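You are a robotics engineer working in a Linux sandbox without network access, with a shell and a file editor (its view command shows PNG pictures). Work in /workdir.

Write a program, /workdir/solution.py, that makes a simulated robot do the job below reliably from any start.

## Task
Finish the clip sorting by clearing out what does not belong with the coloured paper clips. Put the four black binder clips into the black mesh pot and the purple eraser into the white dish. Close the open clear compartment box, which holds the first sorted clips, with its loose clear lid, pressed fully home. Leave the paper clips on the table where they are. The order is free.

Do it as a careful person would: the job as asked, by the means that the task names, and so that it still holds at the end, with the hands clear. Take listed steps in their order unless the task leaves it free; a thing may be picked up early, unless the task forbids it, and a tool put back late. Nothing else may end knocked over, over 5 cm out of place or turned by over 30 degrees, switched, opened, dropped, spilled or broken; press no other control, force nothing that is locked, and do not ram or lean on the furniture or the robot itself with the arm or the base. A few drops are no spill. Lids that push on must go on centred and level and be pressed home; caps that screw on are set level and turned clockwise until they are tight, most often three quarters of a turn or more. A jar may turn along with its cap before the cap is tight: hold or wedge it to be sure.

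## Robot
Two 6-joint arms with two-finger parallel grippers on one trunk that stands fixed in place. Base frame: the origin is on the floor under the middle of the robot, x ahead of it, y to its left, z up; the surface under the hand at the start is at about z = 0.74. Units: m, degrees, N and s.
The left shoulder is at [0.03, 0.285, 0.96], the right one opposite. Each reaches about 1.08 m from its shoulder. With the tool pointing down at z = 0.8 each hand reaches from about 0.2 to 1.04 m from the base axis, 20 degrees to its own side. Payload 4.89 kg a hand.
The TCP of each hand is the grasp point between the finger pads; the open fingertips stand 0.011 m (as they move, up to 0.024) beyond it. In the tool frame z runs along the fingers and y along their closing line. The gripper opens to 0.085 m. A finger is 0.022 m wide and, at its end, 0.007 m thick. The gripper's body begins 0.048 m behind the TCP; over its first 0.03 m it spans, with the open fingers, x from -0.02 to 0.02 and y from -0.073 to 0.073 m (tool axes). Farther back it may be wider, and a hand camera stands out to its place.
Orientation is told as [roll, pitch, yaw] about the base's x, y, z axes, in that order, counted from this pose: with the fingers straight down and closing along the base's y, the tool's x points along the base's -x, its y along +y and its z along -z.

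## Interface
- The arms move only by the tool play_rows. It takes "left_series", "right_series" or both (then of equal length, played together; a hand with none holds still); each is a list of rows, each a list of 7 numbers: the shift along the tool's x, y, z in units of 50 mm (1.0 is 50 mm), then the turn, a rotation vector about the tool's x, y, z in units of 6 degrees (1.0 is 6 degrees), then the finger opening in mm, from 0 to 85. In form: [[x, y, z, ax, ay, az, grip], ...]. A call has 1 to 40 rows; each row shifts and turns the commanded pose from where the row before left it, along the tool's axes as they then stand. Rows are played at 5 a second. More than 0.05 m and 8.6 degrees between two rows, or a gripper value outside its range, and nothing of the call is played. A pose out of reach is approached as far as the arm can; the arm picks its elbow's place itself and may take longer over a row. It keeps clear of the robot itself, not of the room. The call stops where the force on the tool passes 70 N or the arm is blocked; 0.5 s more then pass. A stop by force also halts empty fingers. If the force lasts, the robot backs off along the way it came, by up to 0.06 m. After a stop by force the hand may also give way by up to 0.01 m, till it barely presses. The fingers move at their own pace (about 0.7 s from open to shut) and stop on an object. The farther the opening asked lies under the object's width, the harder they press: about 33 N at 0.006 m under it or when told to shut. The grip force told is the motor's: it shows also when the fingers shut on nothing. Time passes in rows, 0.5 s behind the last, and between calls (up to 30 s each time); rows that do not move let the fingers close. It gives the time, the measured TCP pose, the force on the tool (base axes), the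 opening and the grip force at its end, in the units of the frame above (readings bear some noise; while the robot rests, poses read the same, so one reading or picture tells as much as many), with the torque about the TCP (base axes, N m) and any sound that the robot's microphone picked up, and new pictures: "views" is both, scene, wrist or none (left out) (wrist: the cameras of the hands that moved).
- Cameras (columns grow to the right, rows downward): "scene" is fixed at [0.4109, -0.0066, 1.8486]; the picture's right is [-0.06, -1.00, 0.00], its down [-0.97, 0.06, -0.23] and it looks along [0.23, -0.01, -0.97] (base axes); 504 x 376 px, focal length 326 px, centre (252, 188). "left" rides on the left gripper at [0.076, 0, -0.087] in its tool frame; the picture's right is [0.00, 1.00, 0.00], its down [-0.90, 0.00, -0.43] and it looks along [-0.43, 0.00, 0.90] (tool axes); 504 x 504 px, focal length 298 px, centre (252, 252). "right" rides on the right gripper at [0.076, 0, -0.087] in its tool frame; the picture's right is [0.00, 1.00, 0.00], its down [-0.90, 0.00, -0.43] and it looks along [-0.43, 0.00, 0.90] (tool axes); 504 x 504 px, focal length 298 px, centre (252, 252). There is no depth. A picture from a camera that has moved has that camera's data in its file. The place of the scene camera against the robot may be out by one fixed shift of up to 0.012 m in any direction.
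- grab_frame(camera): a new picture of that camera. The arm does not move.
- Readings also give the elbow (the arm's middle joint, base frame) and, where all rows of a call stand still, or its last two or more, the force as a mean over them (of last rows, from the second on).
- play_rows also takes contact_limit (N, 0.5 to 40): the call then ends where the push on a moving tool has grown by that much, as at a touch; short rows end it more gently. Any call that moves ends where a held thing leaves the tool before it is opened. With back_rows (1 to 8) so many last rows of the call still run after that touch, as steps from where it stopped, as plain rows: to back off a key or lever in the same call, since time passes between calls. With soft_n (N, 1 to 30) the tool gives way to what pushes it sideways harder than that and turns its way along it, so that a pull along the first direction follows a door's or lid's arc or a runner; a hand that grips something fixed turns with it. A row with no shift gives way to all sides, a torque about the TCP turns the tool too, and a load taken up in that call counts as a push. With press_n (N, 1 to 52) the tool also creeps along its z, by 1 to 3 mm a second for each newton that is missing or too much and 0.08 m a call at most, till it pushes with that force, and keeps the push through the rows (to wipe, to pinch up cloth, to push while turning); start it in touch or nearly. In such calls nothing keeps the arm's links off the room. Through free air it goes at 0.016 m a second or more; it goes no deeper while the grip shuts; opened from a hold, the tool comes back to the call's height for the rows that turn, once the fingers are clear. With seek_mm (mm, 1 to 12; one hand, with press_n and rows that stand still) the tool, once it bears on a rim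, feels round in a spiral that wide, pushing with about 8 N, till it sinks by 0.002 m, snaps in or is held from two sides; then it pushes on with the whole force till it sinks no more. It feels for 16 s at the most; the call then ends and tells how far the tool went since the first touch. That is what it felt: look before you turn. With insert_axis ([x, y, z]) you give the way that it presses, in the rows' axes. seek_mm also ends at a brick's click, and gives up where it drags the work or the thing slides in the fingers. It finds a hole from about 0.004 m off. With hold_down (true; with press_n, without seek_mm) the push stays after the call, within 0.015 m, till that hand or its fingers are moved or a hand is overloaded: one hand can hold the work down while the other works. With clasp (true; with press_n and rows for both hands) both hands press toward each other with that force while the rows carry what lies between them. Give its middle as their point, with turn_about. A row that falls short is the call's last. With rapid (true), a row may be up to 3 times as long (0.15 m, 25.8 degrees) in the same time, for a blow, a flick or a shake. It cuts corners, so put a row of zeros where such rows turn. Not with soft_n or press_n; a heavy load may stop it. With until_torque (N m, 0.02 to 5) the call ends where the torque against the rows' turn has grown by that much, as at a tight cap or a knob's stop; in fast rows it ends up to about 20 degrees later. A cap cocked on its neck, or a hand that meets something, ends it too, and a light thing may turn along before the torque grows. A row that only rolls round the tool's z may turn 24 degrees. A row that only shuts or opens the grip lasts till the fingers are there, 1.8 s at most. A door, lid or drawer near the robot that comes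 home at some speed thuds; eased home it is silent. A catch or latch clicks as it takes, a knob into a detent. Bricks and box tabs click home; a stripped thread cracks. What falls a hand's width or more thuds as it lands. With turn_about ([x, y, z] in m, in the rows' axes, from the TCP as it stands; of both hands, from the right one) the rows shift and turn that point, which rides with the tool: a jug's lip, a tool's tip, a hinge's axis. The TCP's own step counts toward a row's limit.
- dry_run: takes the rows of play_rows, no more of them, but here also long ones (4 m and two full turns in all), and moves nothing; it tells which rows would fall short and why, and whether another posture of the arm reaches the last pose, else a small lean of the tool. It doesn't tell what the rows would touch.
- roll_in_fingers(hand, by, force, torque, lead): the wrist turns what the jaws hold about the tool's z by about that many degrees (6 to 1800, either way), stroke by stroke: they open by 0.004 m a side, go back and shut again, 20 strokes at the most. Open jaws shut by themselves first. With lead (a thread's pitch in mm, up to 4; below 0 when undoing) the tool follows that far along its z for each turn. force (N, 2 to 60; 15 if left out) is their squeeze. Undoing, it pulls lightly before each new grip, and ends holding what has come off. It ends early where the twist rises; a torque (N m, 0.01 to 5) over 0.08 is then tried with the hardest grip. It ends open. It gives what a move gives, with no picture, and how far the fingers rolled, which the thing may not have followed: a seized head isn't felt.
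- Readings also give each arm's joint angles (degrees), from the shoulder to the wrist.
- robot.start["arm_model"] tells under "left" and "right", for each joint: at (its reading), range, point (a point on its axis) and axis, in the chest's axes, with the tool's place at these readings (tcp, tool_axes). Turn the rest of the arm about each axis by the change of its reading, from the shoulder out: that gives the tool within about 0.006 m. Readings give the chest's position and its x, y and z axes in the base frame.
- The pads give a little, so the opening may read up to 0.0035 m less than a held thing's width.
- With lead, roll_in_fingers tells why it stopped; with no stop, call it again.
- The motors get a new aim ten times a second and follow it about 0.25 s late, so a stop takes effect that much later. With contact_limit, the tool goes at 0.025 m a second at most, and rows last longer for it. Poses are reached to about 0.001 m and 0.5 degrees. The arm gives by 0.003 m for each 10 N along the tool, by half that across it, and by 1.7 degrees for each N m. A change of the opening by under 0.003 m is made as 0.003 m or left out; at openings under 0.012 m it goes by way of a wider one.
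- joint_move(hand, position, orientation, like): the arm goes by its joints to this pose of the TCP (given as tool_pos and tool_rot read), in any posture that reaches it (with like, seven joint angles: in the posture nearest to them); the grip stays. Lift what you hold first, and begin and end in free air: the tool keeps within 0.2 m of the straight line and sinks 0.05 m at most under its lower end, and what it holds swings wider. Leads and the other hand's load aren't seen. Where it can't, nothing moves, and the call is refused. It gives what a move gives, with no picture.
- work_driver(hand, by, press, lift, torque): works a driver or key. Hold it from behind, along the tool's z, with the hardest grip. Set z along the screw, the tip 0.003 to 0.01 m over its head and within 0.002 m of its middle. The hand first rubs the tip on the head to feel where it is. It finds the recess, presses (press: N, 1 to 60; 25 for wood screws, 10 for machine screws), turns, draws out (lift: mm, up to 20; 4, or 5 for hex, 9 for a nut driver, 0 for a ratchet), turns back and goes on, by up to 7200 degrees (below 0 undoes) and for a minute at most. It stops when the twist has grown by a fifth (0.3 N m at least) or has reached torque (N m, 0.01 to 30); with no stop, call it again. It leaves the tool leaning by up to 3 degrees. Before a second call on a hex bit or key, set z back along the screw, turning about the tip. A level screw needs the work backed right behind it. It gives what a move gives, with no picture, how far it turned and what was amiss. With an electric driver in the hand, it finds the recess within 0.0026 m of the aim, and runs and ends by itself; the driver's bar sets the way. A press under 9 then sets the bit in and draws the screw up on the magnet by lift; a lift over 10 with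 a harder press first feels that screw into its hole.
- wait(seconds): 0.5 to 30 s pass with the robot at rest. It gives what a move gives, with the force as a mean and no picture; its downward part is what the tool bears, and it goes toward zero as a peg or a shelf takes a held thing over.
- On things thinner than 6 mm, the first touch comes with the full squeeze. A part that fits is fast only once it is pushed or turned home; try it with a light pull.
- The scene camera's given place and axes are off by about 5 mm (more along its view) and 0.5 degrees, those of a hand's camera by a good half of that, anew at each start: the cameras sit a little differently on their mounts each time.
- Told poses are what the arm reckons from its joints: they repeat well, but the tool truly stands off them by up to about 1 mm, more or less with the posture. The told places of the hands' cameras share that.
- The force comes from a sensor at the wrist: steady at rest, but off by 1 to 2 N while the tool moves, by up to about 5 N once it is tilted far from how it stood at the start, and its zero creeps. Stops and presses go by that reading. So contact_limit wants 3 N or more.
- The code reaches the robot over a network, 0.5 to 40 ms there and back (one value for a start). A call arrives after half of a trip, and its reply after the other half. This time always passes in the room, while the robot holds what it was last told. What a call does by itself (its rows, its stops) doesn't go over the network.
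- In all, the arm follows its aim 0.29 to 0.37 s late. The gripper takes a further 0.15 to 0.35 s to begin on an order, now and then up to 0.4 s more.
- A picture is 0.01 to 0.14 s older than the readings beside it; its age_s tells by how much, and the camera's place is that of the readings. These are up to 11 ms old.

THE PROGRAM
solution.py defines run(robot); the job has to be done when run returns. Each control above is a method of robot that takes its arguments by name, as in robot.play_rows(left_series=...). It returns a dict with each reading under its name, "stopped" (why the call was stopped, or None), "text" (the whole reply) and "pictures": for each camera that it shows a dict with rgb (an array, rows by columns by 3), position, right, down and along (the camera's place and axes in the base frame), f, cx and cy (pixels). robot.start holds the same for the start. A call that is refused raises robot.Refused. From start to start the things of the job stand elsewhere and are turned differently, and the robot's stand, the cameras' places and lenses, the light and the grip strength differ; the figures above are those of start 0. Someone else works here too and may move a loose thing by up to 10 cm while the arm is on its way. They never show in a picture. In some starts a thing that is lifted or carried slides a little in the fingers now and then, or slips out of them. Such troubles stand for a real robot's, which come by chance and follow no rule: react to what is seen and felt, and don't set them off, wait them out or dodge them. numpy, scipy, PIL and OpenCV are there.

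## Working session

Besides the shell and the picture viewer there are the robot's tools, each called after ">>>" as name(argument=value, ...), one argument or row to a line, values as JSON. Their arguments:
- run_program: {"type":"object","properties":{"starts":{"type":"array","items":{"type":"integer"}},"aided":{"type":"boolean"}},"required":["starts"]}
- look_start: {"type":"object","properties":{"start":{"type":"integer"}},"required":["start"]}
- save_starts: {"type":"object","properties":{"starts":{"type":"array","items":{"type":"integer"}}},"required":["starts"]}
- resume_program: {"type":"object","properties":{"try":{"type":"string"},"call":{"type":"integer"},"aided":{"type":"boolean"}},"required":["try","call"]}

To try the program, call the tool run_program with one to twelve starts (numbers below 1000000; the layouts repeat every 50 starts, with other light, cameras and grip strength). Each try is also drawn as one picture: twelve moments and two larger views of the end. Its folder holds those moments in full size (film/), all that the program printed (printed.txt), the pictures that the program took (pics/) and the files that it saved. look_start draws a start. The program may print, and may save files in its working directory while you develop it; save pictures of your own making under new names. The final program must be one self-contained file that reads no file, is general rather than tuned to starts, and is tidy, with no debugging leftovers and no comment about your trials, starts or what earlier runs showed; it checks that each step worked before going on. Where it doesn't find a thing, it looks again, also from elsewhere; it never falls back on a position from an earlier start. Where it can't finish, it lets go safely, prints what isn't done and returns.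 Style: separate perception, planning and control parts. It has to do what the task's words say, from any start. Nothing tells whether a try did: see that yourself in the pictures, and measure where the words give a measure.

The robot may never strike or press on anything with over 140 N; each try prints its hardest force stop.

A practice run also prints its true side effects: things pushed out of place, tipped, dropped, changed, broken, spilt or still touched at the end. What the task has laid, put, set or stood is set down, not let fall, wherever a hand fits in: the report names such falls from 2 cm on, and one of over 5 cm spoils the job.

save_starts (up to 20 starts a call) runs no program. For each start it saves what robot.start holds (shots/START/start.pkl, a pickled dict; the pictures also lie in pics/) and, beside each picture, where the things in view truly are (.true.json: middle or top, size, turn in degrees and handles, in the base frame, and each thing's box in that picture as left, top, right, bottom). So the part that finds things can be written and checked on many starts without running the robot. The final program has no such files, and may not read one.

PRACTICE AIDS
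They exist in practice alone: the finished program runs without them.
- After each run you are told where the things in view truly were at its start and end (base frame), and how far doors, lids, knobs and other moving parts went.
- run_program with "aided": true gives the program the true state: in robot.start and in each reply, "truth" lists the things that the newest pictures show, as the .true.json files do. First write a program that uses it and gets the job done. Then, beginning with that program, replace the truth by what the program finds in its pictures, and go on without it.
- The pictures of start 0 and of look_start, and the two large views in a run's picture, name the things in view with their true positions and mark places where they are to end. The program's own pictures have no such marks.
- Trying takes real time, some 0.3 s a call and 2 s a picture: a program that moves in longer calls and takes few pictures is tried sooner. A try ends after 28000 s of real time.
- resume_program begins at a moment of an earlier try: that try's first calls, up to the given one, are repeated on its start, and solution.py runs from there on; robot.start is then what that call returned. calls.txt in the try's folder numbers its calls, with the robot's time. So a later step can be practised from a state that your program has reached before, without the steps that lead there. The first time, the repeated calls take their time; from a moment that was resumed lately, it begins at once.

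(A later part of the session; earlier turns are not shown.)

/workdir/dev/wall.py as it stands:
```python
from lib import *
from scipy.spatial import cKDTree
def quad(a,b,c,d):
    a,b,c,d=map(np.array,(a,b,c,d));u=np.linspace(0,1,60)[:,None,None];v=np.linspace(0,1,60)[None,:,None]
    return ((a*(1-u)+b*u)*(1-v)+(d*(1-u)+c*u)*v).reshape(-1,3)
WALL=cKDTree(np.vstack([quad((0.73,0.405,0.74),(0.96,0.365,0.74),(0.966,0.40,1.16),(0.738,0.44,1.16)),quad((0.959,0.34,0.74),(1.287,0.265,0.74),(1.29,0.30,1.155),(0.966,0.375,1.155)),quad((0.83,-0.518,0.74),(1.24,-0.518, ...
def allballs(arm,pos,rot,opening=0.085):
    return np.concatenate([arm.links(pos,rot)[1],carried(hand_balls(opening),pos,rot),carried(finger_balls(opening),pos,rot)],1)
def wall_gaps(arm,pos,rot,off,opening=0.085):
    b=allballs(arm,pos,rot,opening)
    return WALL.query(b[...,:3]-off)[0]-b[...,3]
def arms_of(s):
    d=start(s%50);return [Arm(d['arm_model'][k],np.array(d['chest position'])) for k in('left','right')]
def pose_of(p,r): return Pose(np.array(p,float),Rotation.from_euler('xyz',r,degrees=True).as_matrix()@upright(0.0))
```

```bash
cd /workdir && cat src/c2_fit.py src/c3_table.py src/e_control.py
```

```text
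# Offsets across an edge or a thin line, and the weights of what is seen there.
EDGE_PROFILE = np.array([(-0.004, -0.002, -0.0007, 0.0007, 0.002, 0.004), (0.25, 0.35, 0.4, -0.4, -0.35, -0.25)])
LINE_PROFILE = np.array([(-0.0025, -0.0005, 0, 0.0005, 0.0025), (-0.4, 0.25, 0.5, 0.25, -0.4)])
STENCIL_REACH = 40                          # in cells


def probes(cue, pose, camera, count=64):
    """Pixels across the cue's edges or lines, and the weights that make a contrast of what they show."""
    uv = camera.project(pose.apply(cue.shown_to((camera.pose.pos - pose.pos) @ pose.rot)))
    if cue.solid:
        starts = uv[cv2.convexHull(np.float32(uv), returnPoints=False)[:, 0]]
        steps = np.roll(starts, -1, axis=0) - starts
    else:
        starts, steps = uv[::2], uv[1::2] - uv[::2]
    lengths = np.hypot(*steps.T) + 1e-9
    ends = lengths.cumsum()
    travelled = (np.arange(count) + 0.5) * ends[-1] / count
    piece = np.searchsorted(ends, travelled)
    along = steps[piece] / lengths[piece, None]
    spots = starts[piece] + along * (travelled - ends[piece] + lengths[piece])[:, None]
    offsets, weights = EDGE_PROFILE if cue.solid else LINE_PROFILE
    offsets = offsets * cue.coarseness * max(camera.scale(pose.apply(cue.points[0])), 1000)
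    return spots + offsets[:, None, None] * along[:, ::-1] * [1, -1], weights


def agreement(shape, pose, views, shifts=np.zeros((1, 3)), enough=0.3):
    """How much of the shape's cues shows with enough contrast, for each of some small shifts of the pose."""
    contrast = seen = np.zeros(len(shifts))
    for view, cue in product(views, shape.cues):
        uv, weights = probes(cue, pose, view.camera)
        middle = pose.apply(cue.points).mean(0)
        uv = uv + (view.camera.project(middle + shifts) - view.camera.project(middle))[:, None, None]
        clear = sample(view.clear, uv).min(1)
        shown = np.tanh(weights @ sample(getattr(view, cue.evidence), uv) / enough)
        contrast = contrast + cue.weight * (clear * shown).mean(1)
        seen = seen + cue.weight * clear.mean(1)
    return contrast / np.maximum(seen, 0.6 * sum(cue.weight for cue in shape.cues))


def refine(shape, pose, views, freedoms, stiffness=0.0, evaluations=150):
    """The best pose nearby. Each freedom is a typical shift and turn about the thing's origin."""
    def moved(amounts):
        step = amounts @ freedoms
        return Pose(pose.pos + step[:3], turn(step[3:]) @ pose.rot)

    def misfit(amounts):
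        return stiffness * amounts @ amounts - agreement(shape, moved(amounts), views, enough=1.0)[0]

    simplex = np.vstack([np.zeros(len(freedoms)), np.eye(len(freedoms))])
    result = optimize.minimize(misfit, simplex[0], method="Nelder-Mead",
                               options=dict(initial_simplex=simplex, maxfev=evaluations, xatol=0.03, fatol=1e-3))
    return Thing(shape, moved(result.x), agreement(shape, moved(result.x), views)[0])


def sliding(shape, step):
    """The freedoms of a thing that lies on the table."""
    freedoms = np.diag([step, step, 0, 0, 0, step / np.linalg.norm(shape.points[:, :2], axis=1).max()])
    return freedoms[[0, 1, 5] if len(shape.yaws) > 1 else [0, 1]]


def vetted(thing, views):
    """Caps the score of an evenly filled shape by how much its inside stands out from its surroundings."""
    if thing.shape.uniform and views:
        cue, inside, around = thing.shape.cues[0], [], []
        for view in views:
            outline, scale = np.uint8(view.silhouette(thing.pose.apply(cue.points))), view.camera.scale(thing.pose.pos)
            ring = cv2.dilate(outline, disc(0.009 * scale)) - cv2.dilate(outline, disc(0.003 * scale))
            inside += list(getattr(view, cue.evidence)[view.clear * cv2.erode(outline, disc(0.0015 * scale)) > 0])
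            around += list(getattr(view, cue.evidence)[view.clear * ring > 0])
        thing.score = min(thing.score, np.mean(inside or 0) - np.mean(around or 0) + 0.05)
    return thing


def showing(views, shape, pose, count=3):
    """The views that show most of a thing at a pose, and largest."""
    shares = np.array([sample(view.clear, view.camera.project(pose.apply(shape.points))).mean() for view in views])
    worth = shares ** 3 * [view.camera.scale(pose.pos) for view in views]
    return [views[i] for i in np.argsort(-worth)[:count] if shares[i] > 0.2 and worth[i] > 0.3 * worth.max()]


def corroborated(thing, views):
    """Scores a fit by the three views that show it best, each of which may be out by a little."""
    if len(views) > 1 and thing.score > 0.35:
        shifts = cuboid(*[np.linspace(-0.002, 0.002, 9)] * 2, [0])
        scores = [0.4] * 3
        for view in showing(views, thing.shape, thing.pose, 6):
            fit = Thing(thing.shape, thing.pose, agreement(thing.shape, thing.pose, [view], shifts).max())
            scores.append(vetted(fit, [view]).score)
        thing.score = np.mean(sorted(scores)[-3:])
    return thing


def stencil(cue, pose):
    """What a cue looks like from straight above, as a filter for maps of the table."""
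    far_above = Pose(100 * UP, np.array([[0.0, 1, 0], [1, 0, 0], [0, 0, -1]]))
    uv, weights = probes(cue, pose, Camera(far_above, 100 / CELL, np.full(2, STENCIL_REACH)), 256)
    uv = (uv + uv.mean(0)) / 2
    kernel = np.zeros((2 * STENCIL_REACH + 1,) * 2, np.float32)
    np.add.at(kernel, tuple(np.int32(uv.round()).T[::-1]), cue.weight * weights / 256)
    return blur(kernel, 0.7)


def likely_spots(shape, views, window, count):
    """The places in a window of the table where the shape's plan fits best, each with its turns, best first."""
    points, maps = MAP_POINTS[window], []
    for cue in shape.cues:
        heights = shape.lying((0, 0), 0).apply(cue.points)[:, 2]
        level = points + UP * (0.3 * heights.min() + 0.7 * heights.max() - TABLE)
        seen = sum(view.from_above(view.clear, level) for view in views)
        maps.append(sum(view.from_above(view.clear * getattr(view, cue.evidence), level) for view in views)
                    / np.maximum(seen, 1))
    stencils = np.array([[stencil(cue, shape.lying((0, 0), yaw)) for cue in shape.cues] for yaw in shape.yaws])
    correlate = partial(cv2.filter2D, ddepth=-1, borderType=cv2.BORDER_CONSTANT)
    best = reduce(np.maximum, (sum(correlate(image, kernel=kernel) for image, kernel in zip(maps, kernels))
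                               for kernels in stencils))
    peaks = np.argwhere((best == cv2.dilate(best, disc(8))) & (best > 0.02))
    peaks = peaks[np.argsort(-best[tuple(peaks.T)])[:count]]
    padded, size = np.pad(maps, [(0, 0), (STENCIL_REACH,) * 2, (STENCIL_REACH,) * 2]), stencils.shape[-1]
    fits = [(stencils * padded[:, i:i + size, j:j + size]).sum((1, 2, 3)) for i, j in peaks]
    return [(points[i, j, :2], shape.yaws[np.argsort(-fit)]) for (i, j), fit in zip(peaks, fits)]


def best_at(shape, xy, yaws, views, rest=0):
    """The best fit of a shape about a spot."""
    views = showing(views, shape, shape.lying(xy, yaws[0]))
    shifts = cuboid(*[np.linspace(-0.009, 0.009, 13)] * 2, [0])
    rough = []
    for yaw in yaws:
        pose = shape.lying(xy, yaw, rest)
        scores = agreement(shape, pose, views, shifts)
        rough.append(Thing(shape, pose.shifted(shifts[scores.argmax()]), scores.max()))
    rough.sort(key=lambda thing: -thing.score)
    if rough[0].score < 0.5 * shape.least_score:
        return rough[0]
    return max((vetted(refine(shape, thing.pose, views, sliding(shape, 0.001)), views) for thing in rough[:2]),
               key=lambda thing: thing.score)


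def best_rest(shape, xy, yaws, views):
    """The best fit about a spot; the rarer ways of lying are tried where the usual one fits only in part."""
    best = best_at(shape, xy, yaws, views)
    if 0.6 * shape.least_score < best.score < 0.85:
        others = [best_at(shape, best.xy, yaws, views, rest) for rest in range(1, len(shape.rests))]
        best = max([best, *others], key=lambda thing: thing.score + 0.05 * (thing is best))
    return best


def search(shape, views, count, near=None, reach=0.14):
    """Things of a shape in the views, best first: anywhere, or about a place."""
    window = np.s_[:, :]
    if near is not None:
        first, last = np.int32((near - MAP_CORNER + [[-reach - 0.05], [reach + 0.05]]) / CELL).clip(0)
        window = np.s_[first[0]:last[0], first[1]:last[1]]
    found = [corroborated(best_rest(shape, xy, yaws if shape.grips else yaws[:6], views), views)
             for xy, yaws in likely_spots(shape, views, window, count)]
    distinct = []
    for thing in sorted(found, key=lambda thing: -thing.score):
        if thing.score > shape.least_score and all(thing.distance(other) > 0.02 for other in distinct):
            distinct.append(thing)
    return distinct


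def propped_lids(yaw):
    """Places and axes, in the box's frame, of a lid that slopes from its rim to the table or lies on top of it.

    On top, the side that overhangs sinks until the hollow of the lid meets the rim.
    """
    x, y, _ = cuboid(np.arange(-0.099, 0.1, 0.003), np.arange(-0.081, 0.082, 0.003), [0]).T
    beyond = np.column_stack([abs(x) - BOX_LENGTH / 2, abs(y) - BOX_WIDTH / 2])
    out = beyond.max(1).clip(0)
    downhill = np.eye(3)[np.where(out > 0, beyond.argmax(1), 1)] * np.sign(np.column_stack([x, y, 0 * x]))
    reach = abs(downhill @ yawed(yaw)) @ [LID_LENGTH / 2, LID_WIDTH / 2, 0]
    sunk = LID_DEPTH / (BOX_WIDTH - abs(y).clip(0, 0.02)) * ramp(abs(y), 0.001, 0.005)
    slope = np.where(out > 0, np.arctan2(BOX_HEIGHT - 0.001, out + reach), sunk)
    pos = np.column_stack([x, y, BOX_HEIGHT - 0.0015 - out * np.tan(slope)])
    rot = turn(slope[:, None] * np.cross(UP, downhill)) @ yawed(yaw)
    return pos[out <= reach], rot[out <= reach]


def lid_on_box(box, views):
    """The best fit of a lid that has fallen onto the box."""
    near = showing(views, BOX, box.pose, 6)
    lines = [np.tanh(3 * blur(view.clear * view.light_lines, 0.001 * view.camera.scale(box.pose.pos))) for view in near]
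    corners = rectangle(0.095, 0.057, LID_HEIGHT / 2)
    outline = np.linspace(corners[:-1], corners[1:], 8, endpoint=False).reshape(-1, 3)
    rough = []
    for pos, rot in map(propped_lids, LID.yaws):
        points = box.pose.apply(outline @ rot.transpose(0, 2, 1) + pos[:, None])
        scores = sum((view.from_above(image, points).mean(1) for view, image in zip(near, lines)), np.zeros(len(pos)))
        rough += [Thing(LID, box.pose @ Pose(pos[i], rot[i]), scores[i]) for i in np.argsort(-scores)[:60]]
    rough.sort(key=lambda lid: -lid.score)
    fits = []
    while rough and len(fits) < 8:
        fits.append(refine(LID, rough[0].pose, near, np.diag([0.0015] * 3 + [0.05, 0.03, 0.03]), 0.005, 400))
        rough = [lid for lid in rough if lid.offset(rough[0]) > 0.008]
    return corroborated(max(fits, key=lambda fit: fit.score), views)


def find_again(thing, views, others):
    """A known thing where it was, or else where it has been moved to; None if the views do not show it."""
    shape = thing.shape
    views = [view.without(*others) for view in views]
    there = showing(views, shape, thing.pose)
    stayed = max((vetted(refine(shape, thing.pose.shifted(shift), there, sliding(shape, 0.001)), there)
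                  for shift in best_shifts(thing, there, np.eye(3)[:2])), key=lambda fit: fit.score)
    if stayed.score > 0.8:
        return stayed
    moved = [fit for fit in search(shape, views, 4, near=thing.xy) if fit.score > stayed.score + 0.08]
    if moved:
        return moved[0]
    return stayed if stayed.score > shape.least_score - 0.08 else None


def best_shifts(thing, views, axes, reach=0.008):
    """No shift, and the one along the given axes that makes a thing fit best."""
    steps = np.linspace(-reach, reach, 17)
    shifts = np.array(list(product(steps, repeat=len(axes)))) @ axes
    return [np.zeros(3), shifts[agreement(thing.shape, thing.pose, views, shifts).argmax()]]


def eraser_lies_in(dish, views):
    """Whether the eraser's sleeve shows in the dish, with nothing of it to speak of beyond the rim."""
    offsets = cuboid(*[np.arange(-0.06, 0.06, 0.001)] * 2, [0])
    points = dish.pose.pos + 0.029 * UP + offsets
    inside = np.linalg.norm(offsets, axis=1) < DISH_RADIUS
    for view in showing(views, DISH, dish.pose):
        purple = view.from_above(view.clear * view.purple, points) > 0.5
        if purple[inside].sum() > max(200, 3 * purple[~inside].sum()):
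            return True
    return False


def find_in_hand(load, view):
    """How a held thing sits in the fingers now: it can slide along the pads and turn between them."""
    x, y, z = view.tool.rot.T
    held = Thing(load.shape, view.tool @ load.pose)
    none = np.zeros(3)
    freedoms = np.array([[*(0.002 * x), *none], [*(0.001 * y), *none], [*(0.0007 * z), *none],
                         [*none, *(0.02 * y)], [*none, *(0.01 * z)]])
    fits = [refine(held.shape, held.pose.shifted(shift), [view], freedoms, stiffness=0.002, evaluations=250)
            for shift in best_shifts(held, [view], x[None], reach=0.012)]
    best = max(fits, key=lambda fit: fit.score)
    return Thing(load.shape, view.tool.inverse() @ best.pose, best.score)




ROOM_CELL, ROOM_POINTS = 5 * CELL, MAP_POINTS[::5, ::5]
TALLEST = 0.44                              # nothing on the table is taken to be taller
GRAIN_BLEED = 0.035                         # how far matching grain seems to go on past the foot of a tall thing


@dataclass
class TableMap:
    """What a survey tells of the table, on a grid of ROOM_CELL."""
    room: np.ndarray            # signed distance to where tall things may stand
    bare: np.ndarray            # distance to the nearest untracked thing on the table, or to its edge

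    @staticmethod
    def cells(points):
        """Grid coordinates of points, one array for each axis."""
        return np.moveaxis((points[..., :2] - MAP_CORNER) / ROOM_CELL, -1, 0)

    def unmark(self, things):
        """Leaves out what is tracked by itself."""
        free = self.bare > 0
        for *xy, radius, _ in (post for thing in things for post in thing.posts()):
            free |= np.linalg.norm(ROOM_POINTS[..., :2] - xy, axis=2) < radius + 0.012
        self.bare = ndimage.distance_transform_edt(free) * ROOM_CELL

    def bare_around(self, points):
        return ndimage.map_coordinates(self.bare, self.cells(points), order=1)

    def room_around(self, points):
        aside = ndimage.map_coordinates(self.room, self.cells(points), order=1, mode="nearest")
        return box_distance(aside, points[..., 2] - TABLE - TALLEST)


def map_table(surveys):
    """Maps the table from each camera's views.

    Where two views agree on the grain, they see the table's top, and both lines of sight to it are free.
    So is the robot's own place in front of the table. Small gaps in between are taken for low things.
    """
    tops = np.full(ROOM_POINTS.shape[:2], np.inf)
    top_seen, plain, sightings = np.zeros((3, *tops.shape))
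    shares = np.linspace(0, 1, 80)[:, None, None]
    for views in surveys:
        grains = [view.grain(1.0) for view in views]
        agreed = np.zeros((len(views), *tops.shape), bool)
        for i, j in combinations(range(len(views)), 2):
            if np.linalg.norm(views[i].camera.pose.pos - views[j].camera.pose.pos) > 0.1:
                alike = likeness(grains[i], grains[j], 7)[::5, ::5] > 0.5
                agreed[[i, j]] |= ndimage.binary_opening(alike, iterations=2)
        for view, (_, seen), sure in zip(views, grains, agreed):
            rays = (ROOM_POINTS[sure] * (1 - shares) + view.camera.pose.pos * shares).reshape(-1, 3)
            np.minimum.at(tops, tuple(np.int32(TableMap.cells(rays).round())), rays[:, 2] - TABLE)
            marks = np.maximum.reduce([view.colourless, view.white, view.purple, view.light_lines])
            plain += (seen * (cv2.dilate(view.from_above(marks), disc(2)) < 0.6))[::5, ::5]
            sightings += seen[::5, ::5]
            top_seen += sure
    top_seen = ndimage.binary_fill_holes(ndimage.binary_closing(top_seen > 0, iterations=2))
    bare = ndimage.distance_transform_edt(top_seen & (plain > 0.5 * sightings)) * ROOM_CELL
    front = np.median(top_seen.argmax(0)[top_seen.any(0)]) if top_seen.any() else 0
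    tops[:int(front) + 6] = 0
    unknown = tops > 0.25
    tall = ndimage.binary_propagation(ndimage.binary_opening(unknown, disc(6)), mask=unknown)
    room = ndimage.distance_transform_edt(~tall) - ndimage.distance_transform_edt(tall)
    return TableMap(room * ROOM_CELL - GRAIN_BLEED, bare)


# ======================================================================= control

ROW_TIME, ROW_SHIFT, ROW_TURN, MOST_ROWS = 0.2, 0.05, np.radians(6), 40
FREE_SPEED, CARRY_SPEED, NEAR_SPEED = 0.22, 0.14, 0.06
TURN_SPEED = np.radians(38)


class Setback(Exception):
    """A step did not work out; the job has to look again and try anew."""


class Hand:
    """One arm with its gripper and its camera."""

    def __init__(self, robot, name):
        self.robot, self.name = robot, name
        self.arm = Arm(robot.start["arm_model"][name], np.array(robot.start["chest position"]))
        self.reading = robot.start
        self.aim = self.pose                # the commanded pose, from which rows go on
        self.opening = FULL_OPENING         # as asked
        self.grasp = None                   # while it holds something
        self.mount_error = np.zeros(6)
        self.snapped = False                # whether a snap was heard while it pressed on something

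    def read(self, quantity):
        return np.array(self.reading[f"{self.name}_{quantity}"], float)

    @property
    def pose(self):
        rot = Rotation.from_euler("xyz", self.read("tool_rot"), degrees=True).as_matrix()
        return Pose(self.read("tool_pos"), rot @ upright(0.0))

    @property
    def width(self):
        return float(self.read("gripper_width"))

    @property
    def load(self):
        """The held thing where it is now."""
        return Thing(self.grasp.load.shape, self.pose @ self.grasp.load.pose)

    @property
    def lost_load(self):
        """Whether the fingers have closed past the width of what they held."""
        return self.grasp is not None and self.width < self.grasp.width - 0.005

    def miss(self, goal):
        return np.linalg.norm(self.pose.pos - goal.pos) + 0.05 * angle_between(self.pose.rot, goal.rot)

    def _call(self, control, **arguments):
        try:
            return control(**arguments)
        except self.robot.Refused as refusal:
            raise Setback(f"the robot refused a call: {refusal}") from refusal

    def look(self):
        picture = self._call(self.robot.grab_frame, camera=self.name)["pictures"][self.name]
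        return View(picture, self.pose, self.width).corrected(self.mount_error)

    def _play(self, steps, **options):
        """Plays steps given in the tool's own frame, and tells whether they all ran."""
        rows = [[*(step.pos / ROW_SHIFT).tolist(), *(Rotation.from_matrix(step.rot).as_rotvec() / ROW_TURN).tolist(),
                 1000 * float(self.opening)] for step in steps]
        for first in range(0, len(rows), MOST_ROWS):
            series = {f"{self.name}_series": rows[first:first + MOST_ROWS]}
            self.reading = self._call(self.robot.play_rows, **series, **options)
            self.aim = reduce(Pose.__matmul__, steps[first:first + MOST_ROWS], self.aim)
            if self.reading["stopped"] or "press_n" in options or self.miss(self.aim) > 0.003:
                self.aim = self.pose
            if options:
                self.snapped |= bool(re.search(r"^heard.*snap", self.reading["text"], re.MULTILINE))
            if self.lost_load:
                raise Setback(f"the {self.grasp.load.shape.name} slipped from the fingers")
            if self.reading["stopped"]:
                return False
        return True

    def _steps(self, goals, speed):
        poses = [self.aim]
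        for goal in goals:
            poses += timed(self.arm, poses[-1], goal, speed * ROW_TIME, TURN_SPEED * ROW_TIME)
        return [before.inverse() @ after for before, after in zip(poses, poses[1:])]

    def move(self, *goals, speed=NEAR_SPEED, tolerance=0.002):
        """Goes through the poses and makes sure that it has come to the last."""
        for _ in range(3):
            if not self._play(self._steps(goals, speed)):
                raise Setback(f"the {self.name} arm was stopped: {self.reading['stopped']}")
            if not tolerance < self.miss(goals[-1]) < 0.03:
                break
            self.aim, goals, speed = self.pose, goals[-1:], NEAR_SPEED
        if self.miss(goals[-1]) > tolerance + 0.004:
            raise Setback(f"the {self.name} arm fell short of its pose")

    def rise(self, height, speed=NEAR_SPEED):
        self.move(self.pose.raised(height), speed=speed, tolerance=0.006)

    def feel(self, goal, force=4.0, speed=0.025):
        """Creeps toward a pose, and tells whether it touched something on the way."""
        return not self._play(self._steps([goal], speed), contact_limit=force)

    def press(self, force):
        """Pushes along the fingers."""
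        self._play([STILL] * 6, press_n=force)

    def set_opening(self, opening):
        self.opening = np.clip(opening, 0, FULL_OPENING)
        self._play([STILL] * 2)

    def close_on(self, grasp):
        """Shuts the fingers, and tells whether they stopped at the width of the thing."""
        self.set_opening(grasp.width - 0.009)
        if abs(self.width - grasp.width) < 0.0035:
            self.grasp = grasp
        return self.grasp is not None

    def let_go(self, spread):
        self.grasp = None
        self.set_opening(self.width + spread)
```

```bash
cd /workdir && cat src/d_plan.py; cat dev/trace.py; cat dev/looks.py
```

```text
# ====================================================================== planning

ROLL_LIMIT = np.radians(171)
LOW_CLUTTER = 0.03              # height left free for things that are not tracked
RELAY_COST = 3.0                # what a second grasp is worth, against crowded or stretched poses
SLIDE_COST = 4.0                # the same for drawing a thing out of a tight place first
SLIDE = 0.07                    # how far it is drawn
GRASP_SLACK = 0.016             # how much wider than a thing the fingers come down
POT_DIP = 0.024                 # how far the fingertips fit into the pot
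POT_BERTH = 0.2                 # a low hand keeps this far from the pot, which someone may have moved
HOVER = 0.045                   # height of the last look before a grasp or a release
TRAVEL_HEIGHTS = (0, 0.1, 0.15, 0.19, 0.24, 0.34)
ALL_YAWS = np.radians(np.arange(0, 360, 7.5))


class Arm:
    """Closed-form kinematics of one arm with its elbow up, measured from the robot's own model."""

    def __init__(self, model, chest):
        point, axis = np.array(model["point"]) + chest, np.array(model["axis"])
        normal, hinge = axis[1], axis[5]
        centre = point[5] + hinge * (hinge @ (point[6] - point[5]))
        self.base = np.array([*point[0, :2], point[1, 2]])
        self.side = np.sign(self.base[1])
        self.upper = np.linalg.norm(np.cross(point[3] - point[1], normal))
        self.fore = np.linalg.norm(np.cross(point[4] - point[3], normal))
        self.offset = normal @ (centre - point[0])
        self.wrist = abs(hinge @ (centre - point[4]))
        self.tool = np.linalg.norm(model["tcp"] + chest - centre)

    def _wrist_axes(self, pos, axis):
        centre = pos - self.tool * axis
        x, y = (centre - self.base)[:, :2].T
        heading = np.arctan2(y, x) - np.arcsin(np.clip(self.offset / np.hypot(x, y), -1, 1))
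        normal = yawed(heading)[:, :, 1]
        return centre, normal, unit(np.cross(axis, normal))

    def roll(self, pos, rot):
        """Angle of the last joint."""
        hinge = self._wrist_axes(pos, rot[:, :, 2])[2]
        return np.arctan2((hinge * rot[:, :, 1]).sum(1), -(hinge * rot[:, :, 0]).sum(1))

    def rotation(self, pos, axis, roll):
        """The tool's axes, given its pointing direction and the angle of the last joint."""
        hinge = self._wrist_axes(pos, axis)[2]
        x = -np.cos(roll)[:, None] * hinge - np.sin(roll)[:, None] * np.cross(axis, hinge)
        return np.stack([x, np.cross(axis, x), axis], axis=2)

    def links(self, pos, rot):
        """The elbow's bend (0 where out of reach) and balls that cover forearm and wrist."""
        centre, normal, hinge = self._wrist_axes(pos, rot[:, :, 2])
        inner = centre - self.wrist * hinge
        outer = inner - self.offset * normal
        span = np.linalg.norm(outer - self.base, axis=1, keepdims=True)
        line = (outer - self.base) / span
        cosine = (span[:, 0] ** 2 - self.upper ** 2 - self.fore ** 2) / (2 * self.upper * self.fore)
        along = (span ** 2 + self.upper ** 2 - self.fore ** 2) / (2 * span)
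        rise = np.sqrt(np.maximum(self.upper ** 2 - along ** 2, 0))
        elbow = self.base + along * line + rise * np.cross(line, normal)
        forearm = [elbow + share * (outer - elbow) for share in (0.25, 0.5, 0.75)]
        balls = np.stack(forearm + [outer + 0.01 * self.side * normal, inner, centre], axis=1)
        return np.arccos(np.clip(cosine, -1, 1)), np.dstack([balls, np.full(balls.shape[:2], 0.05)])


@dataclass
class Space:
    """What is known of the room: the map of the table and the things on it."""
    table: TableMap
    things: list

    def without(self, *things):
        return Space(self.table, [thing for thing in self.things if thing not in things])

    def all(self, shape):
        return [thing for thing in self.things if thing.shape is shape]

    def one(self, shape):
        return next(iter(self.all(shape)), None)

    def gap(self, balls):
        """Least distance from each set of balls to the things."""
        posts = np.array([post for thing in self.things for post in thing.posts()])
        if not len(posts):
            return np.ones(len(balls))
        aside = np.linalg.norm(balls[..., None, :2] - posts[:, :2], axis=-1) - posts[:, 2]
        above = balls[..., None, 2] - posts[:, 3]
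        return (box_distance(aside, above) - balls[..., None, 3]).min((-1, -2))

    def bare_under(self, points):
        """Distance from the spot under each point to anything on the table, or to its edge."""
        spots = np.column_stack([points[:, :2], np.tile([TABLE, 0], (len(points), 1))])
        return np.minimum(self.table.bare_around(points), self.gap(spots[:, None]))


def carried(balls, pos, rot):
    """Balls given in the tool frame, at each of the poses."""
    centres = np.einsum("nij,kj->nki", rot, balls[:, :3]) + pos[:, None]
    return np.dstack([centres, np.broadcast_to(balls[:, 3], centres.shape[:2])])


def shortfall(value, wanted, scale):
    return (np.maximum(wanted - value, 0) / scale) ** 2


def pose_cost(arm, space, pos, rot, fingers, finger_room=0.005):
    """How unwelcome each tool pose is: infinite where the arm cannot take it or would hit something.

    fingers are the balls that cover the fingers and their load; they want finger_room around them.
    """
    cost = np.full(len(pos), np.inf)
    bend, links = arm.links(pos, rot)
    some = (bend > np.radians(9)) & (abs(arm.roll(pos, rot)) < ROLL_LIMIT)
    if some.any():
        opening = 2 * (fingers[0, 1] - fingers[0, 3])
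        rest = np.concatenate([carried(hand_balls(opening), pos[some], rot[some]), links[some]], axis=1)
        finger_gap, rest_gap = space.gap(carried(fingers, pos[some], rot[some])), space.gap(rest)
        height = (rest[..., 2] - rest[..., 3]).min(1) - TABLE
        room = (space.table.room_around(rest[..., :3]) - rest[..., 3]).min(1)
        total = (shortfall(bend[some], np.radians(30), np.radians(15))
                 + shortfall(finger_gap, finger_room, 0.6 * finger_room) + shortfall(rest_gap, 0.025, 0.01)
                 + shortfall(height, LOW_CLUTTER, 0.006)
                 + shortfall(room, 0.045, 0.018) + shortfall(room, 0.015, 0.006))
        cost[some] = np.where((finger_gap > -0.002) & (rest_gap > 0.004) & (height > 0.015), total, np.inf)
    return cost


def stay_cost(arm, space, pos, rot, opening, hover=HOVER):
    """The cost of coming down to each pose from the look above it."""
    return np.maximum(*(pose_cost(arm, space, pos + rise * UP, rot, finger_balls(opening)) for rise in (0, hover)))


def reach_cost(arm, space, pos, rot, opening):
    """The same for an empty hand, which looks with its fingers wide open."""
    look = pose_cost(arm, space, pos + HOVER * UP, rot, finger_balls(FULL_OPENING))
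    return np.maximum(stay_cost(arm, space, pos, rot, opening), look)


def upright(yaw):
    """The tool pointing down; at yaw 0 the camera is on the robot's side."""
    return yawed(yaw) @ np.diag([-1.0, 1.0, -1.0])


def leaning(yaws, leans, tips=(0.0,)):
    """Tool axes for all mixes of yaw, lean about the closing line, and tipping of that line."""
    yaw, lean, tip = np.array(list(product(yaws, leans, tips))).T
    return upright(yaw) @ turn(np.outer(tip, [1, 0, 0])) @ turn(np.outer(lean, [0, 1, 0])), lean, tip


@dataclass
class Grasp:
    arm: Arm
    pose: Pose
    width: float
    cost: float
    load: Thing                 # the thing, with its pose in the tool frame

    @property
    def opening(self):
        return min(self.width + GRASP_SLACK, FULL_OPENING)

    @property
    def load_balls(self):
        return np.column_stack([self.load.points, np.zeros(len(self.load.points))])


def lid_grasps(arm, space, lid):
    """All ways to take the lid by its long sides, square to it, with the fingertips just above its lower edge."""
    found = []
    for off_centre, yaw in product((0, -0.02, 0.02), (0, np.pi)):
        hold = Pose(np.array([off_centre, 0, tip_reach(LID_WIDTH) + 0.001]), upright(yaw))
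        pose = lid.pose @ hold
        cost = reach_cost(arm, space, pose.pos[None], pose.rot[None], LID_WIDTH + GRASP_SLACK)[0]
        found.append(Grasp(arm, pose, LID_WIDTH, cost + 100 * abs(off_centre), Thing(LID, hold.inverse())))
    return found


def grasps(arm, space, thing):
    """All ways for an arm to pinch a small thing, with the fingertips just clear of what it lies on."""
    floor, top = thing.points[:, 2].min(), thing.points[:, 2].max()
    pad = cuboid(np.linspace(-0.01, 0.01, 9), [0], np.linspace(-0.03, 0, 16))
    found = []
    for grip in thing.shape.grips:
        point, axis = thing.pose.apply(grip.point), thing.pose.rot @ grip.axis
        if abs(axis[2]) > 0.3:
            continue
        yaw = np.arctan2(-axis[0], axis[1])
        rot, lean, tip = leaning([yaw, yaw + np.pi], np.radians(np.arange(-45, 46, 5)), np.radians([-10, 0, 10]))
        balls = carried(finger_balls(grip.width), np.zeros((len(rot), 3)), rot)
        height = max(floor + 0.003, point[2] - 0.008) - (balls[..., 2] - balls[..., 3]).min(1)
        pads = np.einsum("nij,kj->nki", rot, pad + [0, 0, tip_reach(grip.width)])
        touching = 1e-6 + (pads[..., 2] + height[:, None] < min(top, 2 * point[2] - floor))
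        patch = (pads * touching[..., None]).sum(1) / touching.sum(1)[:, None]
        pos = np.column_stack([point[:2] - patch[:, :2], height])
        opening = min(grip.width + GRASP_SLACK, FULL_OPENING)
        cost = (reach_cost(arm, space, pos, rot, opening) + grip.cost
                + (lean / np.radians(30)) ** 2 + (tip * grip.width / 0.003) ** 2)
        for i in np.flatnonzero(np.isfinite(cost)):
            pose = Pose(pos[i], rot[i])
            found.append(Grasp(arm, pose, grip.width, cost[i], Thing(thing.shape, pose.inverse() @ thing.pose)))
    return found


def cheapest(pos, rot, cost):
    best = np.argmin(cost)
    return Pose(pos[best], rot[best]), cost[best]


def into_pot(space, grasp, rots=None):
    """The tool upright with the load in the pot's mouth, as deep as the fingers fit, and its cost."""
    outline = np.vstack([grasp.load_balls, finger_balls(grasp.width + 0.005)])
    shifts = cuboid(np.arange(-0.03, 0.03, 0.001), np.arange(-0.015, 0.015, 0.001), [0])
    spread = (np.linalg.norm(outline[:, :2] - shifts[:, None, :2], axis=2) + outline[:, 3]).max(1)
    rot = upright(ALL_YAWS) if rots is None else rots
    height = POT_HEIGHT - POT_DIP + tip_reach(grasp.width)
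    pos = space.one(POT).pose.pos + height * UP - rot @ shifts[spread.argmin()]
    cost = stay_cost(grasp.arm, space.without(*space.things), pos, rot, grasp.width, hover=0.06)
    return cheapest(pos, rot, cost + shortfall(POT_INNER_RADIUS - spread.min(), 0.002, 0.002)
                    + roll_change(grasp, pos, rot))


def roll_change(grasp, pos, rot):
    """A slight preference for turning the wrist little on the way."""
    before = grasp.arm.roll(grasp.pose.pos[None], grasp.pose.rot[None])
    return 0.05 * abs(grasp.arm.roll(pos, rot) - before)


def set_down(grasp, rot, xy, floor):
    """Tool places that put the middle of the load over xy with its lowest point on the floor."""
    points = np.einsum("nij,kj->nki", rot, grasp.load.points)
    middle = (points.min(1) + points.max(1)) / 2
    return np.column_stack([xy - middle[:, :2], floor - points[..., 2].min(1)])


def over_dish(dish, balls):
    """How far each set of balls has to rise to be clear of the dish."""
    out, radius = np.linalg.norm(balls[..., :2] - dish.xy, axis=2), balls[..., 3]
    rise = TABLE + np.interp(out + radius / 2, *DISH_PROFILE) + radius - balls[..., 2]
    return np.where(out - radius < DISH_RADIUS + 0.003, rise, -np.inf).max(1)


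def into_dish(space, grasp, rots=None):
    """The tool's pose with the load about level and just short of resting in the dish, and its cost."""
    dish = space.one(DISH)
    rot = leaning(ALL_YAWS, np.radians(np.arange(-60, 21, 5)))[0] if rots is None else rots
    slope = np.arcsin(abs((rot @ grasp.load.pose.rot)[:, 2, 0]).clip(0, 1))
    level = slope <= max(np.radians(25), slope.min())
    rot, slope = rot[level], slope[level]
    pos = set_down(grasp, rot, dish.xy, TABLE)
    pos += np.outer(over_dish(dish, carried(grasp.load_balls, pos, rot)), UP)
    hand = np.vstack([finger_balls(grasp.width + 0.006), hand_balls(grasp.width + 0.006)])
    fall = (over_dish(dish, carried(hand, pos, rot)) + 0.002).clip(0)
    pos += np.outer(fall, UP)
    return cheapest(pos, rot, stay_cost(grasp.arm, space.without(dish), pos, rot, grasp.width) + (fall / 0.007) ** 2
                    + (slope / np.radians(12)) ** 2 + roll_change(grasp, pos, rot))


def onto_box(space, grasp, rots=None):
    """The tool's pose with the lid home on the box, turned as little as need be, and its cost."""
    box = space.one(BOX)
    homes = [box.pose @ Pose(LID_HOME * UP, yawed(yaw)) @ grasp.load.pose.inverse() for yaw in (0, np.pi)]
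    pos, rot = np.array([home.pos for home in homes]), np.array([home.rot for home in homes])
    before = grasp.pose.rot if rots is None else rots[0]
    turning = [2 * angle_between(before, home.rot) for home in homes]
    return cheapest(pos, rot, stay_cost(grasp.arm, space.without(box), pos, rot, grasp.opening) + turning)


def at_corner(home, corner, dip, outward, height):
    """The lid off its home: one corner (a pair of signs) dipped by a share, shifted toward it, and raised."""
    pivot = np.array([*(corner * [BOX_LENGTH / 2, BOX_WIDTH / 2]), LID_DEPTH])
    rot = turn(dip * np.radians([-5.5 * corner[1], 3 * corner[0], 0]))
    return home @ Pose(pivot - rot @ pivot + [*(outward * corner), height], rot)


def onto_table(space, grasp, spot):
    """The tool's pose with the load lying at a spot, and its cost. Small things are best left pointing ahead."""
    rot = yawed(ALL_YAWS) @ grasp.load.shape.settled(grasp.pose @ grasp.load.pose).rot @ grasp.load.pose.rot.T
    pos = set_down(grasp, rot, spot, TABLE)
    across = abs((rot @ grasp.load.pose.rot)[:, 1, 0]) * (grasp.load.shape is not LID)
    return cheapest(pos, rot, stay_cost(grasp.arm, space, pos, rot, grasp.opening) + roll_change(grasp, pos, rot)
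                    + 0.5 * across)


def free_spot(arms, space, near):
    """A bare place on the table that all the arms reach with ease, as close to a point as may be."""
    pos = MAP_POINTS[::10, ::10].reshape(-1, 3) + 0.025 * UP
    pos = pos[space.bare_under(pos) > 0.03]
    if not len(pos):
        return None
    cost = shortfall(space.bare_under(pos), 0.07, 0.012) + 4 * np.linalg.norm(pos[:, :2] - near, axis=1)
    for arm in arms:
        cost += stay_cost(arm, space, pos, upright(np.zeros(len(pos))), FULL_OPENING)
    return pos[cost.argmin(), :2] if np.isfinite(cost.min()) else None


@dataclass
class Plan:
    grasp: Grasp = None
    cost: float = np.inf
    relay_spot: np.ndarray = None       # where the thing is set down for a new grasp, if it has to be
    slide: np.ndarray = None            # the shift by which it is drawn under the shut fingers, if it has to be


def best_plan(options, deliver):
    best = Plan()
    for grasp in sorted(options, key=lambda grasp: grasp.cost):
        if grasp.cost >= best.cost:
            break
        best = min(best, Plan(grasp, grasp.cost + deliver(grasp)[1]), key=lambda plan: plan.cost)
    return best


def plan_transfer(arms, space, thing, deliver, may_relay=True):
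    """The best way to take a thing to its goal: with one grasp, or with two by way of a free spot."""
    space = space.without(thing)
    propped = thing.shape is LID and thing.pose.pos[2] > TABLE + 0.003
    around = space.without(*space.all(BOX)) if propped else space
    options = [grasp for arm in arms for grasp in (lid_grasps if thing.shape is LID else grasps)(arm, around, thing)]
    direct = Plan() if propped else best_plan(options, lambda grasp: deliver(space, grasp))
    spot = free_spot(arms, space, thing.xy) if may_relay and direct.cost > RELAY_COST else None
    if spot is None:
        return direct
    first = best_plan(options, lambda grasp: onto_table(space, grasp, spot))
    if first.cost + RELAY_COST >= direct.cost:
        return direct
    laid = Thing(thing.shape, onto_table(space, first.grasp, spot)[0] @ first.grasp.load.pose)
    total = first.cost + RELAY_COST + plan_transfer(arms, space, laid, deliver, may_relay=False).cost
    return Plan(first.grasp, total, spot) if total < direct.cost else direct


def slide_shifts(space, thing):
    """The shift to each of six sides that best draws a thing onto bare table, and how crowded it is there."""
    shifts = SLIDE * yawed(ALL_YAWS)[:, :, 0]
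    shares = np.linspace(0, 1, 6)[:, None]
    tracks = np.pad(shares[..., None] * shifts, ((0, 0), (0, 0), (0, 1)))[:, :, None]
    gaps = [space.gap(np.pad(thing.points, ((0, 0), (0, 1))) + track) for track in tracks]
    posts = np.array(thing.posts())
    bare = (space.table.bare_around(posts + tracks) - posts[:, 2]).min(2)
    crowding = (shortfall(np.min(gaps, axis=0), np.minimum(gaps[0], 0.01), 0.001) + shortfall(gaps[-1], 0.06, 0.03)
                + shortfall(bare, np.minimum(0.06 * shares, 0.03), 0.004).max(0))
    sides = np.split(np.arange(len(shifts)), 6)
    best = [side[np.argmin(crowding[side] + 0.01 * abs(side - side.mean()))] for side in sides]
    return list(zip(shifts[best], crowding[best]))


def plan_slides(arms, space, thing):
    """Ways to draw a thing over the table, with the tips of the shut fingers on top of it."""
    rot, lean, tip = leaning(ALL_YAWS[::2], np.radians(np.arange(-45, 46, 9)), np.radians([-20, 0, 20]))
    tips = carried(finger_balls(0.0), np.zeros((len(rot), 3)), rot)
    lowest = tips[..., 2:3] < tips[..., 2:3].min(1, keepdims=True) + 0.001
    touch = (tips[..., :3] * lowest).sum(1) / lowest.sum(1) - 0.004 * UP
    pos = np.array([*thing.xy, thing.points[:, 2].max()]) - touch
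    slant = (lean ** 2 + 2 * tip ** 2) / np.radians(40) ** 2
    plans = []
    for arm in arms:
        at_start = reach_cost(arm, space, pos, rot, 0.0)
        for shift, crowding in slide_shifts(space, thing):
            at_end = stay_cost(arm, space, pos + shift, rot, 0.0)
            pose, cost = cheapest(pos, rot, np.maximum(at_start, at_end) + slant + crowding)
            grasp = Grasp(arm, pose, 0.0, cost, Thing(thing.shape, pose.inverse() @ thing.pose))
            plans.append(Plan(grasp, cost + SLIDE_COST, slide=shift))
    return plans


def plan_pick(arms, space, thing, deliver):
    """What to do first with a thing: take it as it lies, or draw it to where it is taken more easily."""
    best, around = plan_transfer(arms, space, thing, deliver), space.without(thing)
    slides = plan_slides(arms, around, thing) if best.cost > SLIDE_COST else []
    for plan in sorted(slides, key=lambda plan: plan.cost):
        if plan.cost < best.cost:
            plan.cost += plan_transfer(arms, around, Thing(thing.shape, thing.pose.shifted(plan.slide)), deliver).cost
            best = min(best, plan, key=lambda plan: plan.cost)
    return best


def between(arm, start, goal, shares):
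    """Places and axes on the way between two poses. The wrist rolls the way that stays within its range."""
    pos, rot = np.array([start.pos, goal.pos]), np.array([start.rot, goal.rot])
    mix = np.column_stack([1 - shares, shares])
    return mix @ pos, arm.rotation(mix @ pos, unit(mix @ rot[:, :, 2]), mix @ arm.roll(pos, rot))


def path_cost(arm, space, keys, fingers, loaded):
    """Short paths are preferred, well clear of the pot; loads are carried low, over bare table."""
    shares = np.linspace(0.1, 1, 10)
    pos, rot = map(np.concatenate, zip(*(between(arm, a, b, shares) for a, b in zip(keys, keys[1:]))))
    crowding = pose_cost(arm, space, pos, rot, fingers, finger_room=0.018).clip(0, 1000)
    rate = np.full(len(pos), 3.0)
    start, rim = keys[0].pos, TABLE + POT_HEIGHT
    for pot in space.all(POT):
        berth = POT_BERTH if start[2] > rim else min(POT_BERTH, np.linalg.norm(start[:2] - pot.xy) - 0.001)
        rate += 20 * (np.linalg.norm(pos[:, :2] - pot.xy, axis=1) < berth) * (pos[:, 2] < rim + 0.035)
    if loaded:
        rate += 20 * shortfall(space.bare_under(pos).clip(0), 0.04, 0.04) + 15 * (pos[:, 2] - TABLE)
    steps = np.diff(pos, axis=0, prepend=start[None]) * [1, 1, 0.3]
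    return crowding.max() + crowding.mean() + rate @ np.linalg.norm(steps, axis=1)


def plan_path(arm, space, start, goal, opening, grasp=None):
    """Poses that lead to a goal: straight, or by two points between which the wrist turns."""
    fingers = np.vstack([finger_balls(opening)] + ([grasp.load_balls] if grasp else []))
    line = (goal.pos - start.pos) * [1, 1, 0]
    aside = np.cross(UP, line) / (np.linalg.norm(line) + 0.01)
    inward = unit((arm.base * [1, 0, 0] - start.pos - line / 2) * [1, 1, 0])
    detours = [k * aside for k in (0, -0.08, 0.08, -0.16, 0.16)] + [0.1 * inward, 0.2 * inward]
    ends = np.array([start.pos, goal.pos])
    rots = np.array([start.rot, goal.rot])
    rolls = arm.roll(ends, rots)
    paths = [[start, goal]]
    profiles = [(shares, (height, height)) for shares, height in product([(0, 1), (0.3, 0.7)], TRAVEL_HEIGHTS)]
    profiles += [((share, share + 0.12), (0, goal.pos[2] - TABLE)) for share in (0.3, 0.5)]
    for (shares, heights), detour in product(profiles, detours):
        vias = start.pos + np.outer(shares, line) + detour
        vias[:, 2] = np.maximum(TABLE + np.array(heights), ends[:, 2].min())
        paths.append([start, *map(Pose, vias, arm.rotation(vias, rots[:, :, 2], rolls)), goal])
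    return min(paths, key=lambda keys: path_cost(arm, space, keys, fingers, grasp is not None))[1:]


def timed(arm, start, goal, longest_shift, widest_turn):
    """Poses, one for each row, that ease from start to goal."""
    rot = between(arm, start, goal, np.linspace(0, 1, 13))[1]
    swing = 12 * max(angle_between(a, b) for a, b in zip(rot, rot[1:]))
    count = int(np.ceil(1.5 * max(np.linalg.norm(goal.pos - start.pos) / longest_shift, swing / widest_turn, 1e-3)))
    time = np.arange(1, count + 1) / count
    return [Pose(*pose) for pose in zip(*between(arm, start, goal, time ** 2 * (3 - 2 * time)))]


def overview(x, y, height, yaw=0.0, lean=0.0):
    return Pose(np.array([x, y, TABLE + height]), upright(np.radians(yaw)) @ turn([0, np.radians(lean), 0]))


def survey_poses(side, round_):
    """Poses from which one hand sees its half of the table from all sides; they differ from round to round."""
    ahead, inward = [(0, 0), (0.03, 0.06), (-0.04, 0.03)][round_ % 3]
    wide = [overview(0.40, 0.36 * side, 0.48), overview(0.56, 0.32 * side, 0.48)]
    close = [(0.62, 0.13, 0.34, 0, 0), (0.79, 0.11, 0.34, 0, 0), (0.84, 0.11, 0.34, 0, -15),
             (0.72, 0.11, 0.36, 90, 0), (0.54, 0.14, 0.24, -80, 0), (0.43, 0.16, 0.34, 0, 0)]
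    return wide + [overview(x + ahead, (y - inward) * side, height, yaw * side, lean)
                   for x, y, height, yaw, lean in close]


def parked(side):
    return overview(0.34, 0.42 * side, 0.46)




# ---- development trace (not part of the final program)
import time as _time, pickle as _pickle, warnings as _w
_w.filterwarnings('ignore','Gimbal')
_log=open('log.txt','w') if False else None
def _L(*a):
    global _log
    if _log is None: _log=open('log.txt','w')
    print(*a,file=_log,flush=True)
def _P(p): return f"{p.pos.round(4).tolist()} {Rotation.from_matrix(p.rot).as_euler('ZYX',degrees=True).round(1).tolist()}"
def _T(t): return 'None' if t is None else f"{t.shape.name} {t.score:.2f} {_P(t.pose)}"
class _Spy:
    def __init__(s,robot): s.r=robot;s.start=robot.start;s.Refused=robot.Refused;s.n=0
    def play_rows(s,**k):
        r=s.r.play_rows(**k);s.n+=1;n='left' if 'left_series' in k else 'right'
        ex=[l for l in r['text'].split('\n') if 'heard' in l]
        _L(f"  #{s.n} t{r['time_s']} {n[0]} rows{len(k[n+'_series'])} { {a:b for a,b in k.items() if 'series' not in a} or ''} {r[n+'_tool_pos']} {r[n+'_tool_rot']} w{r[n+'_gripper_width']} F{r[n+'_contact_force']} M{r[n+'_moment']} {(r['stopped'] or '')[:90]} {ex or ''}")
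        return r
    def grab_frame(s,**k):
        r=s.r.grab_frame(**k);s.n+=1;_L(f"  #{s.n} pic {k['camera']}")
        for t in r.get('truth',[]):
            if t['name'] in('binder clip','eraser','box lid','compartment box','pen pot','weighing dish') and _near(t,r['pictures'][k['camera']]): _L('      truth',t['name'],t['centre'],t.get('yaw'),t.get('tilt'))
        return r
def _near(t,p): return np.linalg.norm(np.array(t['centre'])-p['position'])<0.24
def _wrap(name,show):
    f=globals()[name]
    def g(*a,**k):
        t=_time.process_time();r=f(*a,**k);_L(name,show(r,*a),'%.1fs'%(_time.process_time()-t));return r
    globals()[name]=g
_wrap('mount_error',lambda r,*a:r.round(4).tolist())
_wrap('find_again',lambda r,t,*a:_T(r)+(' moved %s'%((r.pose.pos-t.pose.pos)*1000).round(1) if r else ''))
_wrap('find_in_hand',lambda r,l,v:_T(Thing(r.shape,v.tool@r.pose,r.score))+' slid %s %s'%(((r.pose.pos-l.pose.pos)*1000).round(1),np.degrees(Rotation.from_matrix(r.pose.rot@l.pose.rot.T).as_rotvec()).round(1)))
_wrap('plan_pick',lambda r,arms,sp,t,*a:_T(t)+' -> '+('None' if r.grasp is None else f"side {r.grasp.arm.side} w{r.grasp.width} c{r.grasp.cost:.1f}/{r.cost:.1f} axis{r.grasp.pose.rot[:,2].round(2)} relay {r.relay_spot} slide {r.slide}"))
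_wrap('lid_on_box',lambda r,*a:_T(r))
_wrap('eraser_lies_in',lambda r,*a:r)
_wrap('search',lambda r,sh,*a:sh.name+' '+str([(t.xy.round(2).tolist(),round(float(t.score),2)) for t in r]))
_wrap('plan_path',lambda r,*a:[p.pos.round(2).tolist() for p in r])
_ts=Job.take_stock
def _ts2(s,v):
    t=_time.process_time();_ts(s,v);_L('STOCK %.0fs'%(_time.process_time()-t),*['\n    '+_T(t) for t in s.space.things],'\n    alike',[(t.xy.round(2).tolist(),round(float(t.score),2)) for t in s.lookalikes],'in dish',s.eraser_in_dish,'out',s.clips_out)
    _pickle.dump((s.space.table.room.astype(np.float16),s.space.table.bare.astype(np.float16)),open(f'map{s.surveys}.pkl','wb'))
    if s.surveys==1:_pickle.dump((s.space.table.room.astype(np.float16),s.space.table.bare,[h.mount_error for h in s.hands]),open('map.pkl','wb'))
Job.take_stock=_ts2
_rec=Job.recover
def _rec2(s,h):
    import sys
    if h is s.hands[0]: _L('SETBACK',sys.exc_info()[1])
    _rec(s,h)
Job.recover=_rec2
_run=run
def run(robot): _run(_Spy(robot))
from wall import *
import re,ast
SH={s.name:s for s in (CLIP,ERASER,POT,DISH,BOX,LID)}
def parse_thing(txt):
    m=re.match(r"(\D+?) (-?\d\.\d+) (\[.*?\]) (\[.*?\])",txt)
    return m and Thing(SH[m[1]],Pose(np.array(ast.literal_eval(m[3])),Rotation.from_euler('ZYX',ast.literal_eval(m[4]),degrees=True).as_matrix()),float(m[2]))
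def looks(run):
    """list of dicts: call, view, fits [(kind,thing)], truth lines"""
    err=dict(zip(('left','right'),pickle.load(open(run+'/map.pkl','rb'))[2]))
    files={s:iter(sorted(glob.glob(f'{run}/pics/*_{s}.png'))[1:]) for s in err};w={'l':0.085,'r':0.085};out=[]
    for l in open(run+'/log.txt'):
        m=re.match(r"  #\d+ t\S+ (\w) rows.* w(\d\.\d+) ",l)
        if m: w[m[1]]=float(m[2])
        m=re.match(r"  #(\d+) pic (\w+)",l)
        if m:
            f=next(files[m[2]],None);o=w[m[2][0]];e=err[m[2]]
            out.append(dict(call=int(m[1]),side=m[2],get=(lambda f=f,o=o,e=e:view_of(f,o).corrected(e)),fits=[],truth=[]))
        m=re.match(r"(find_\w+) (.*)",l)
        if m: out[-1]['fits'].append((m[1],parse_thing(m[2])))
        if l.startswith('      truth'): out[-1]['truth'].append(l.strip()[6:])
    return out
if __name__=='__main__':
    ims=[]
    for a in sys.argv[1:]:
        run,calls=a.split(':');L={l['call']:l for l in looks('runs/'+run)}
        for c in calls.split(','):
            l=L[int(c)];v=l['get']();T=[t for k,t in l['fits'] if t]
            im=zoom(v,T[0],0.06,340,T[1:]) if T else cv2.resize(v.rgb[...,::-1],(340,340))
            cv2.putText(im,f"{c} "+' '.join('%.2f'%t.score for t in T),(3,14),0,0.5,(0,255,255),1);ims.append(im)
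    mont(ims,4,'view/g.png',1)
```

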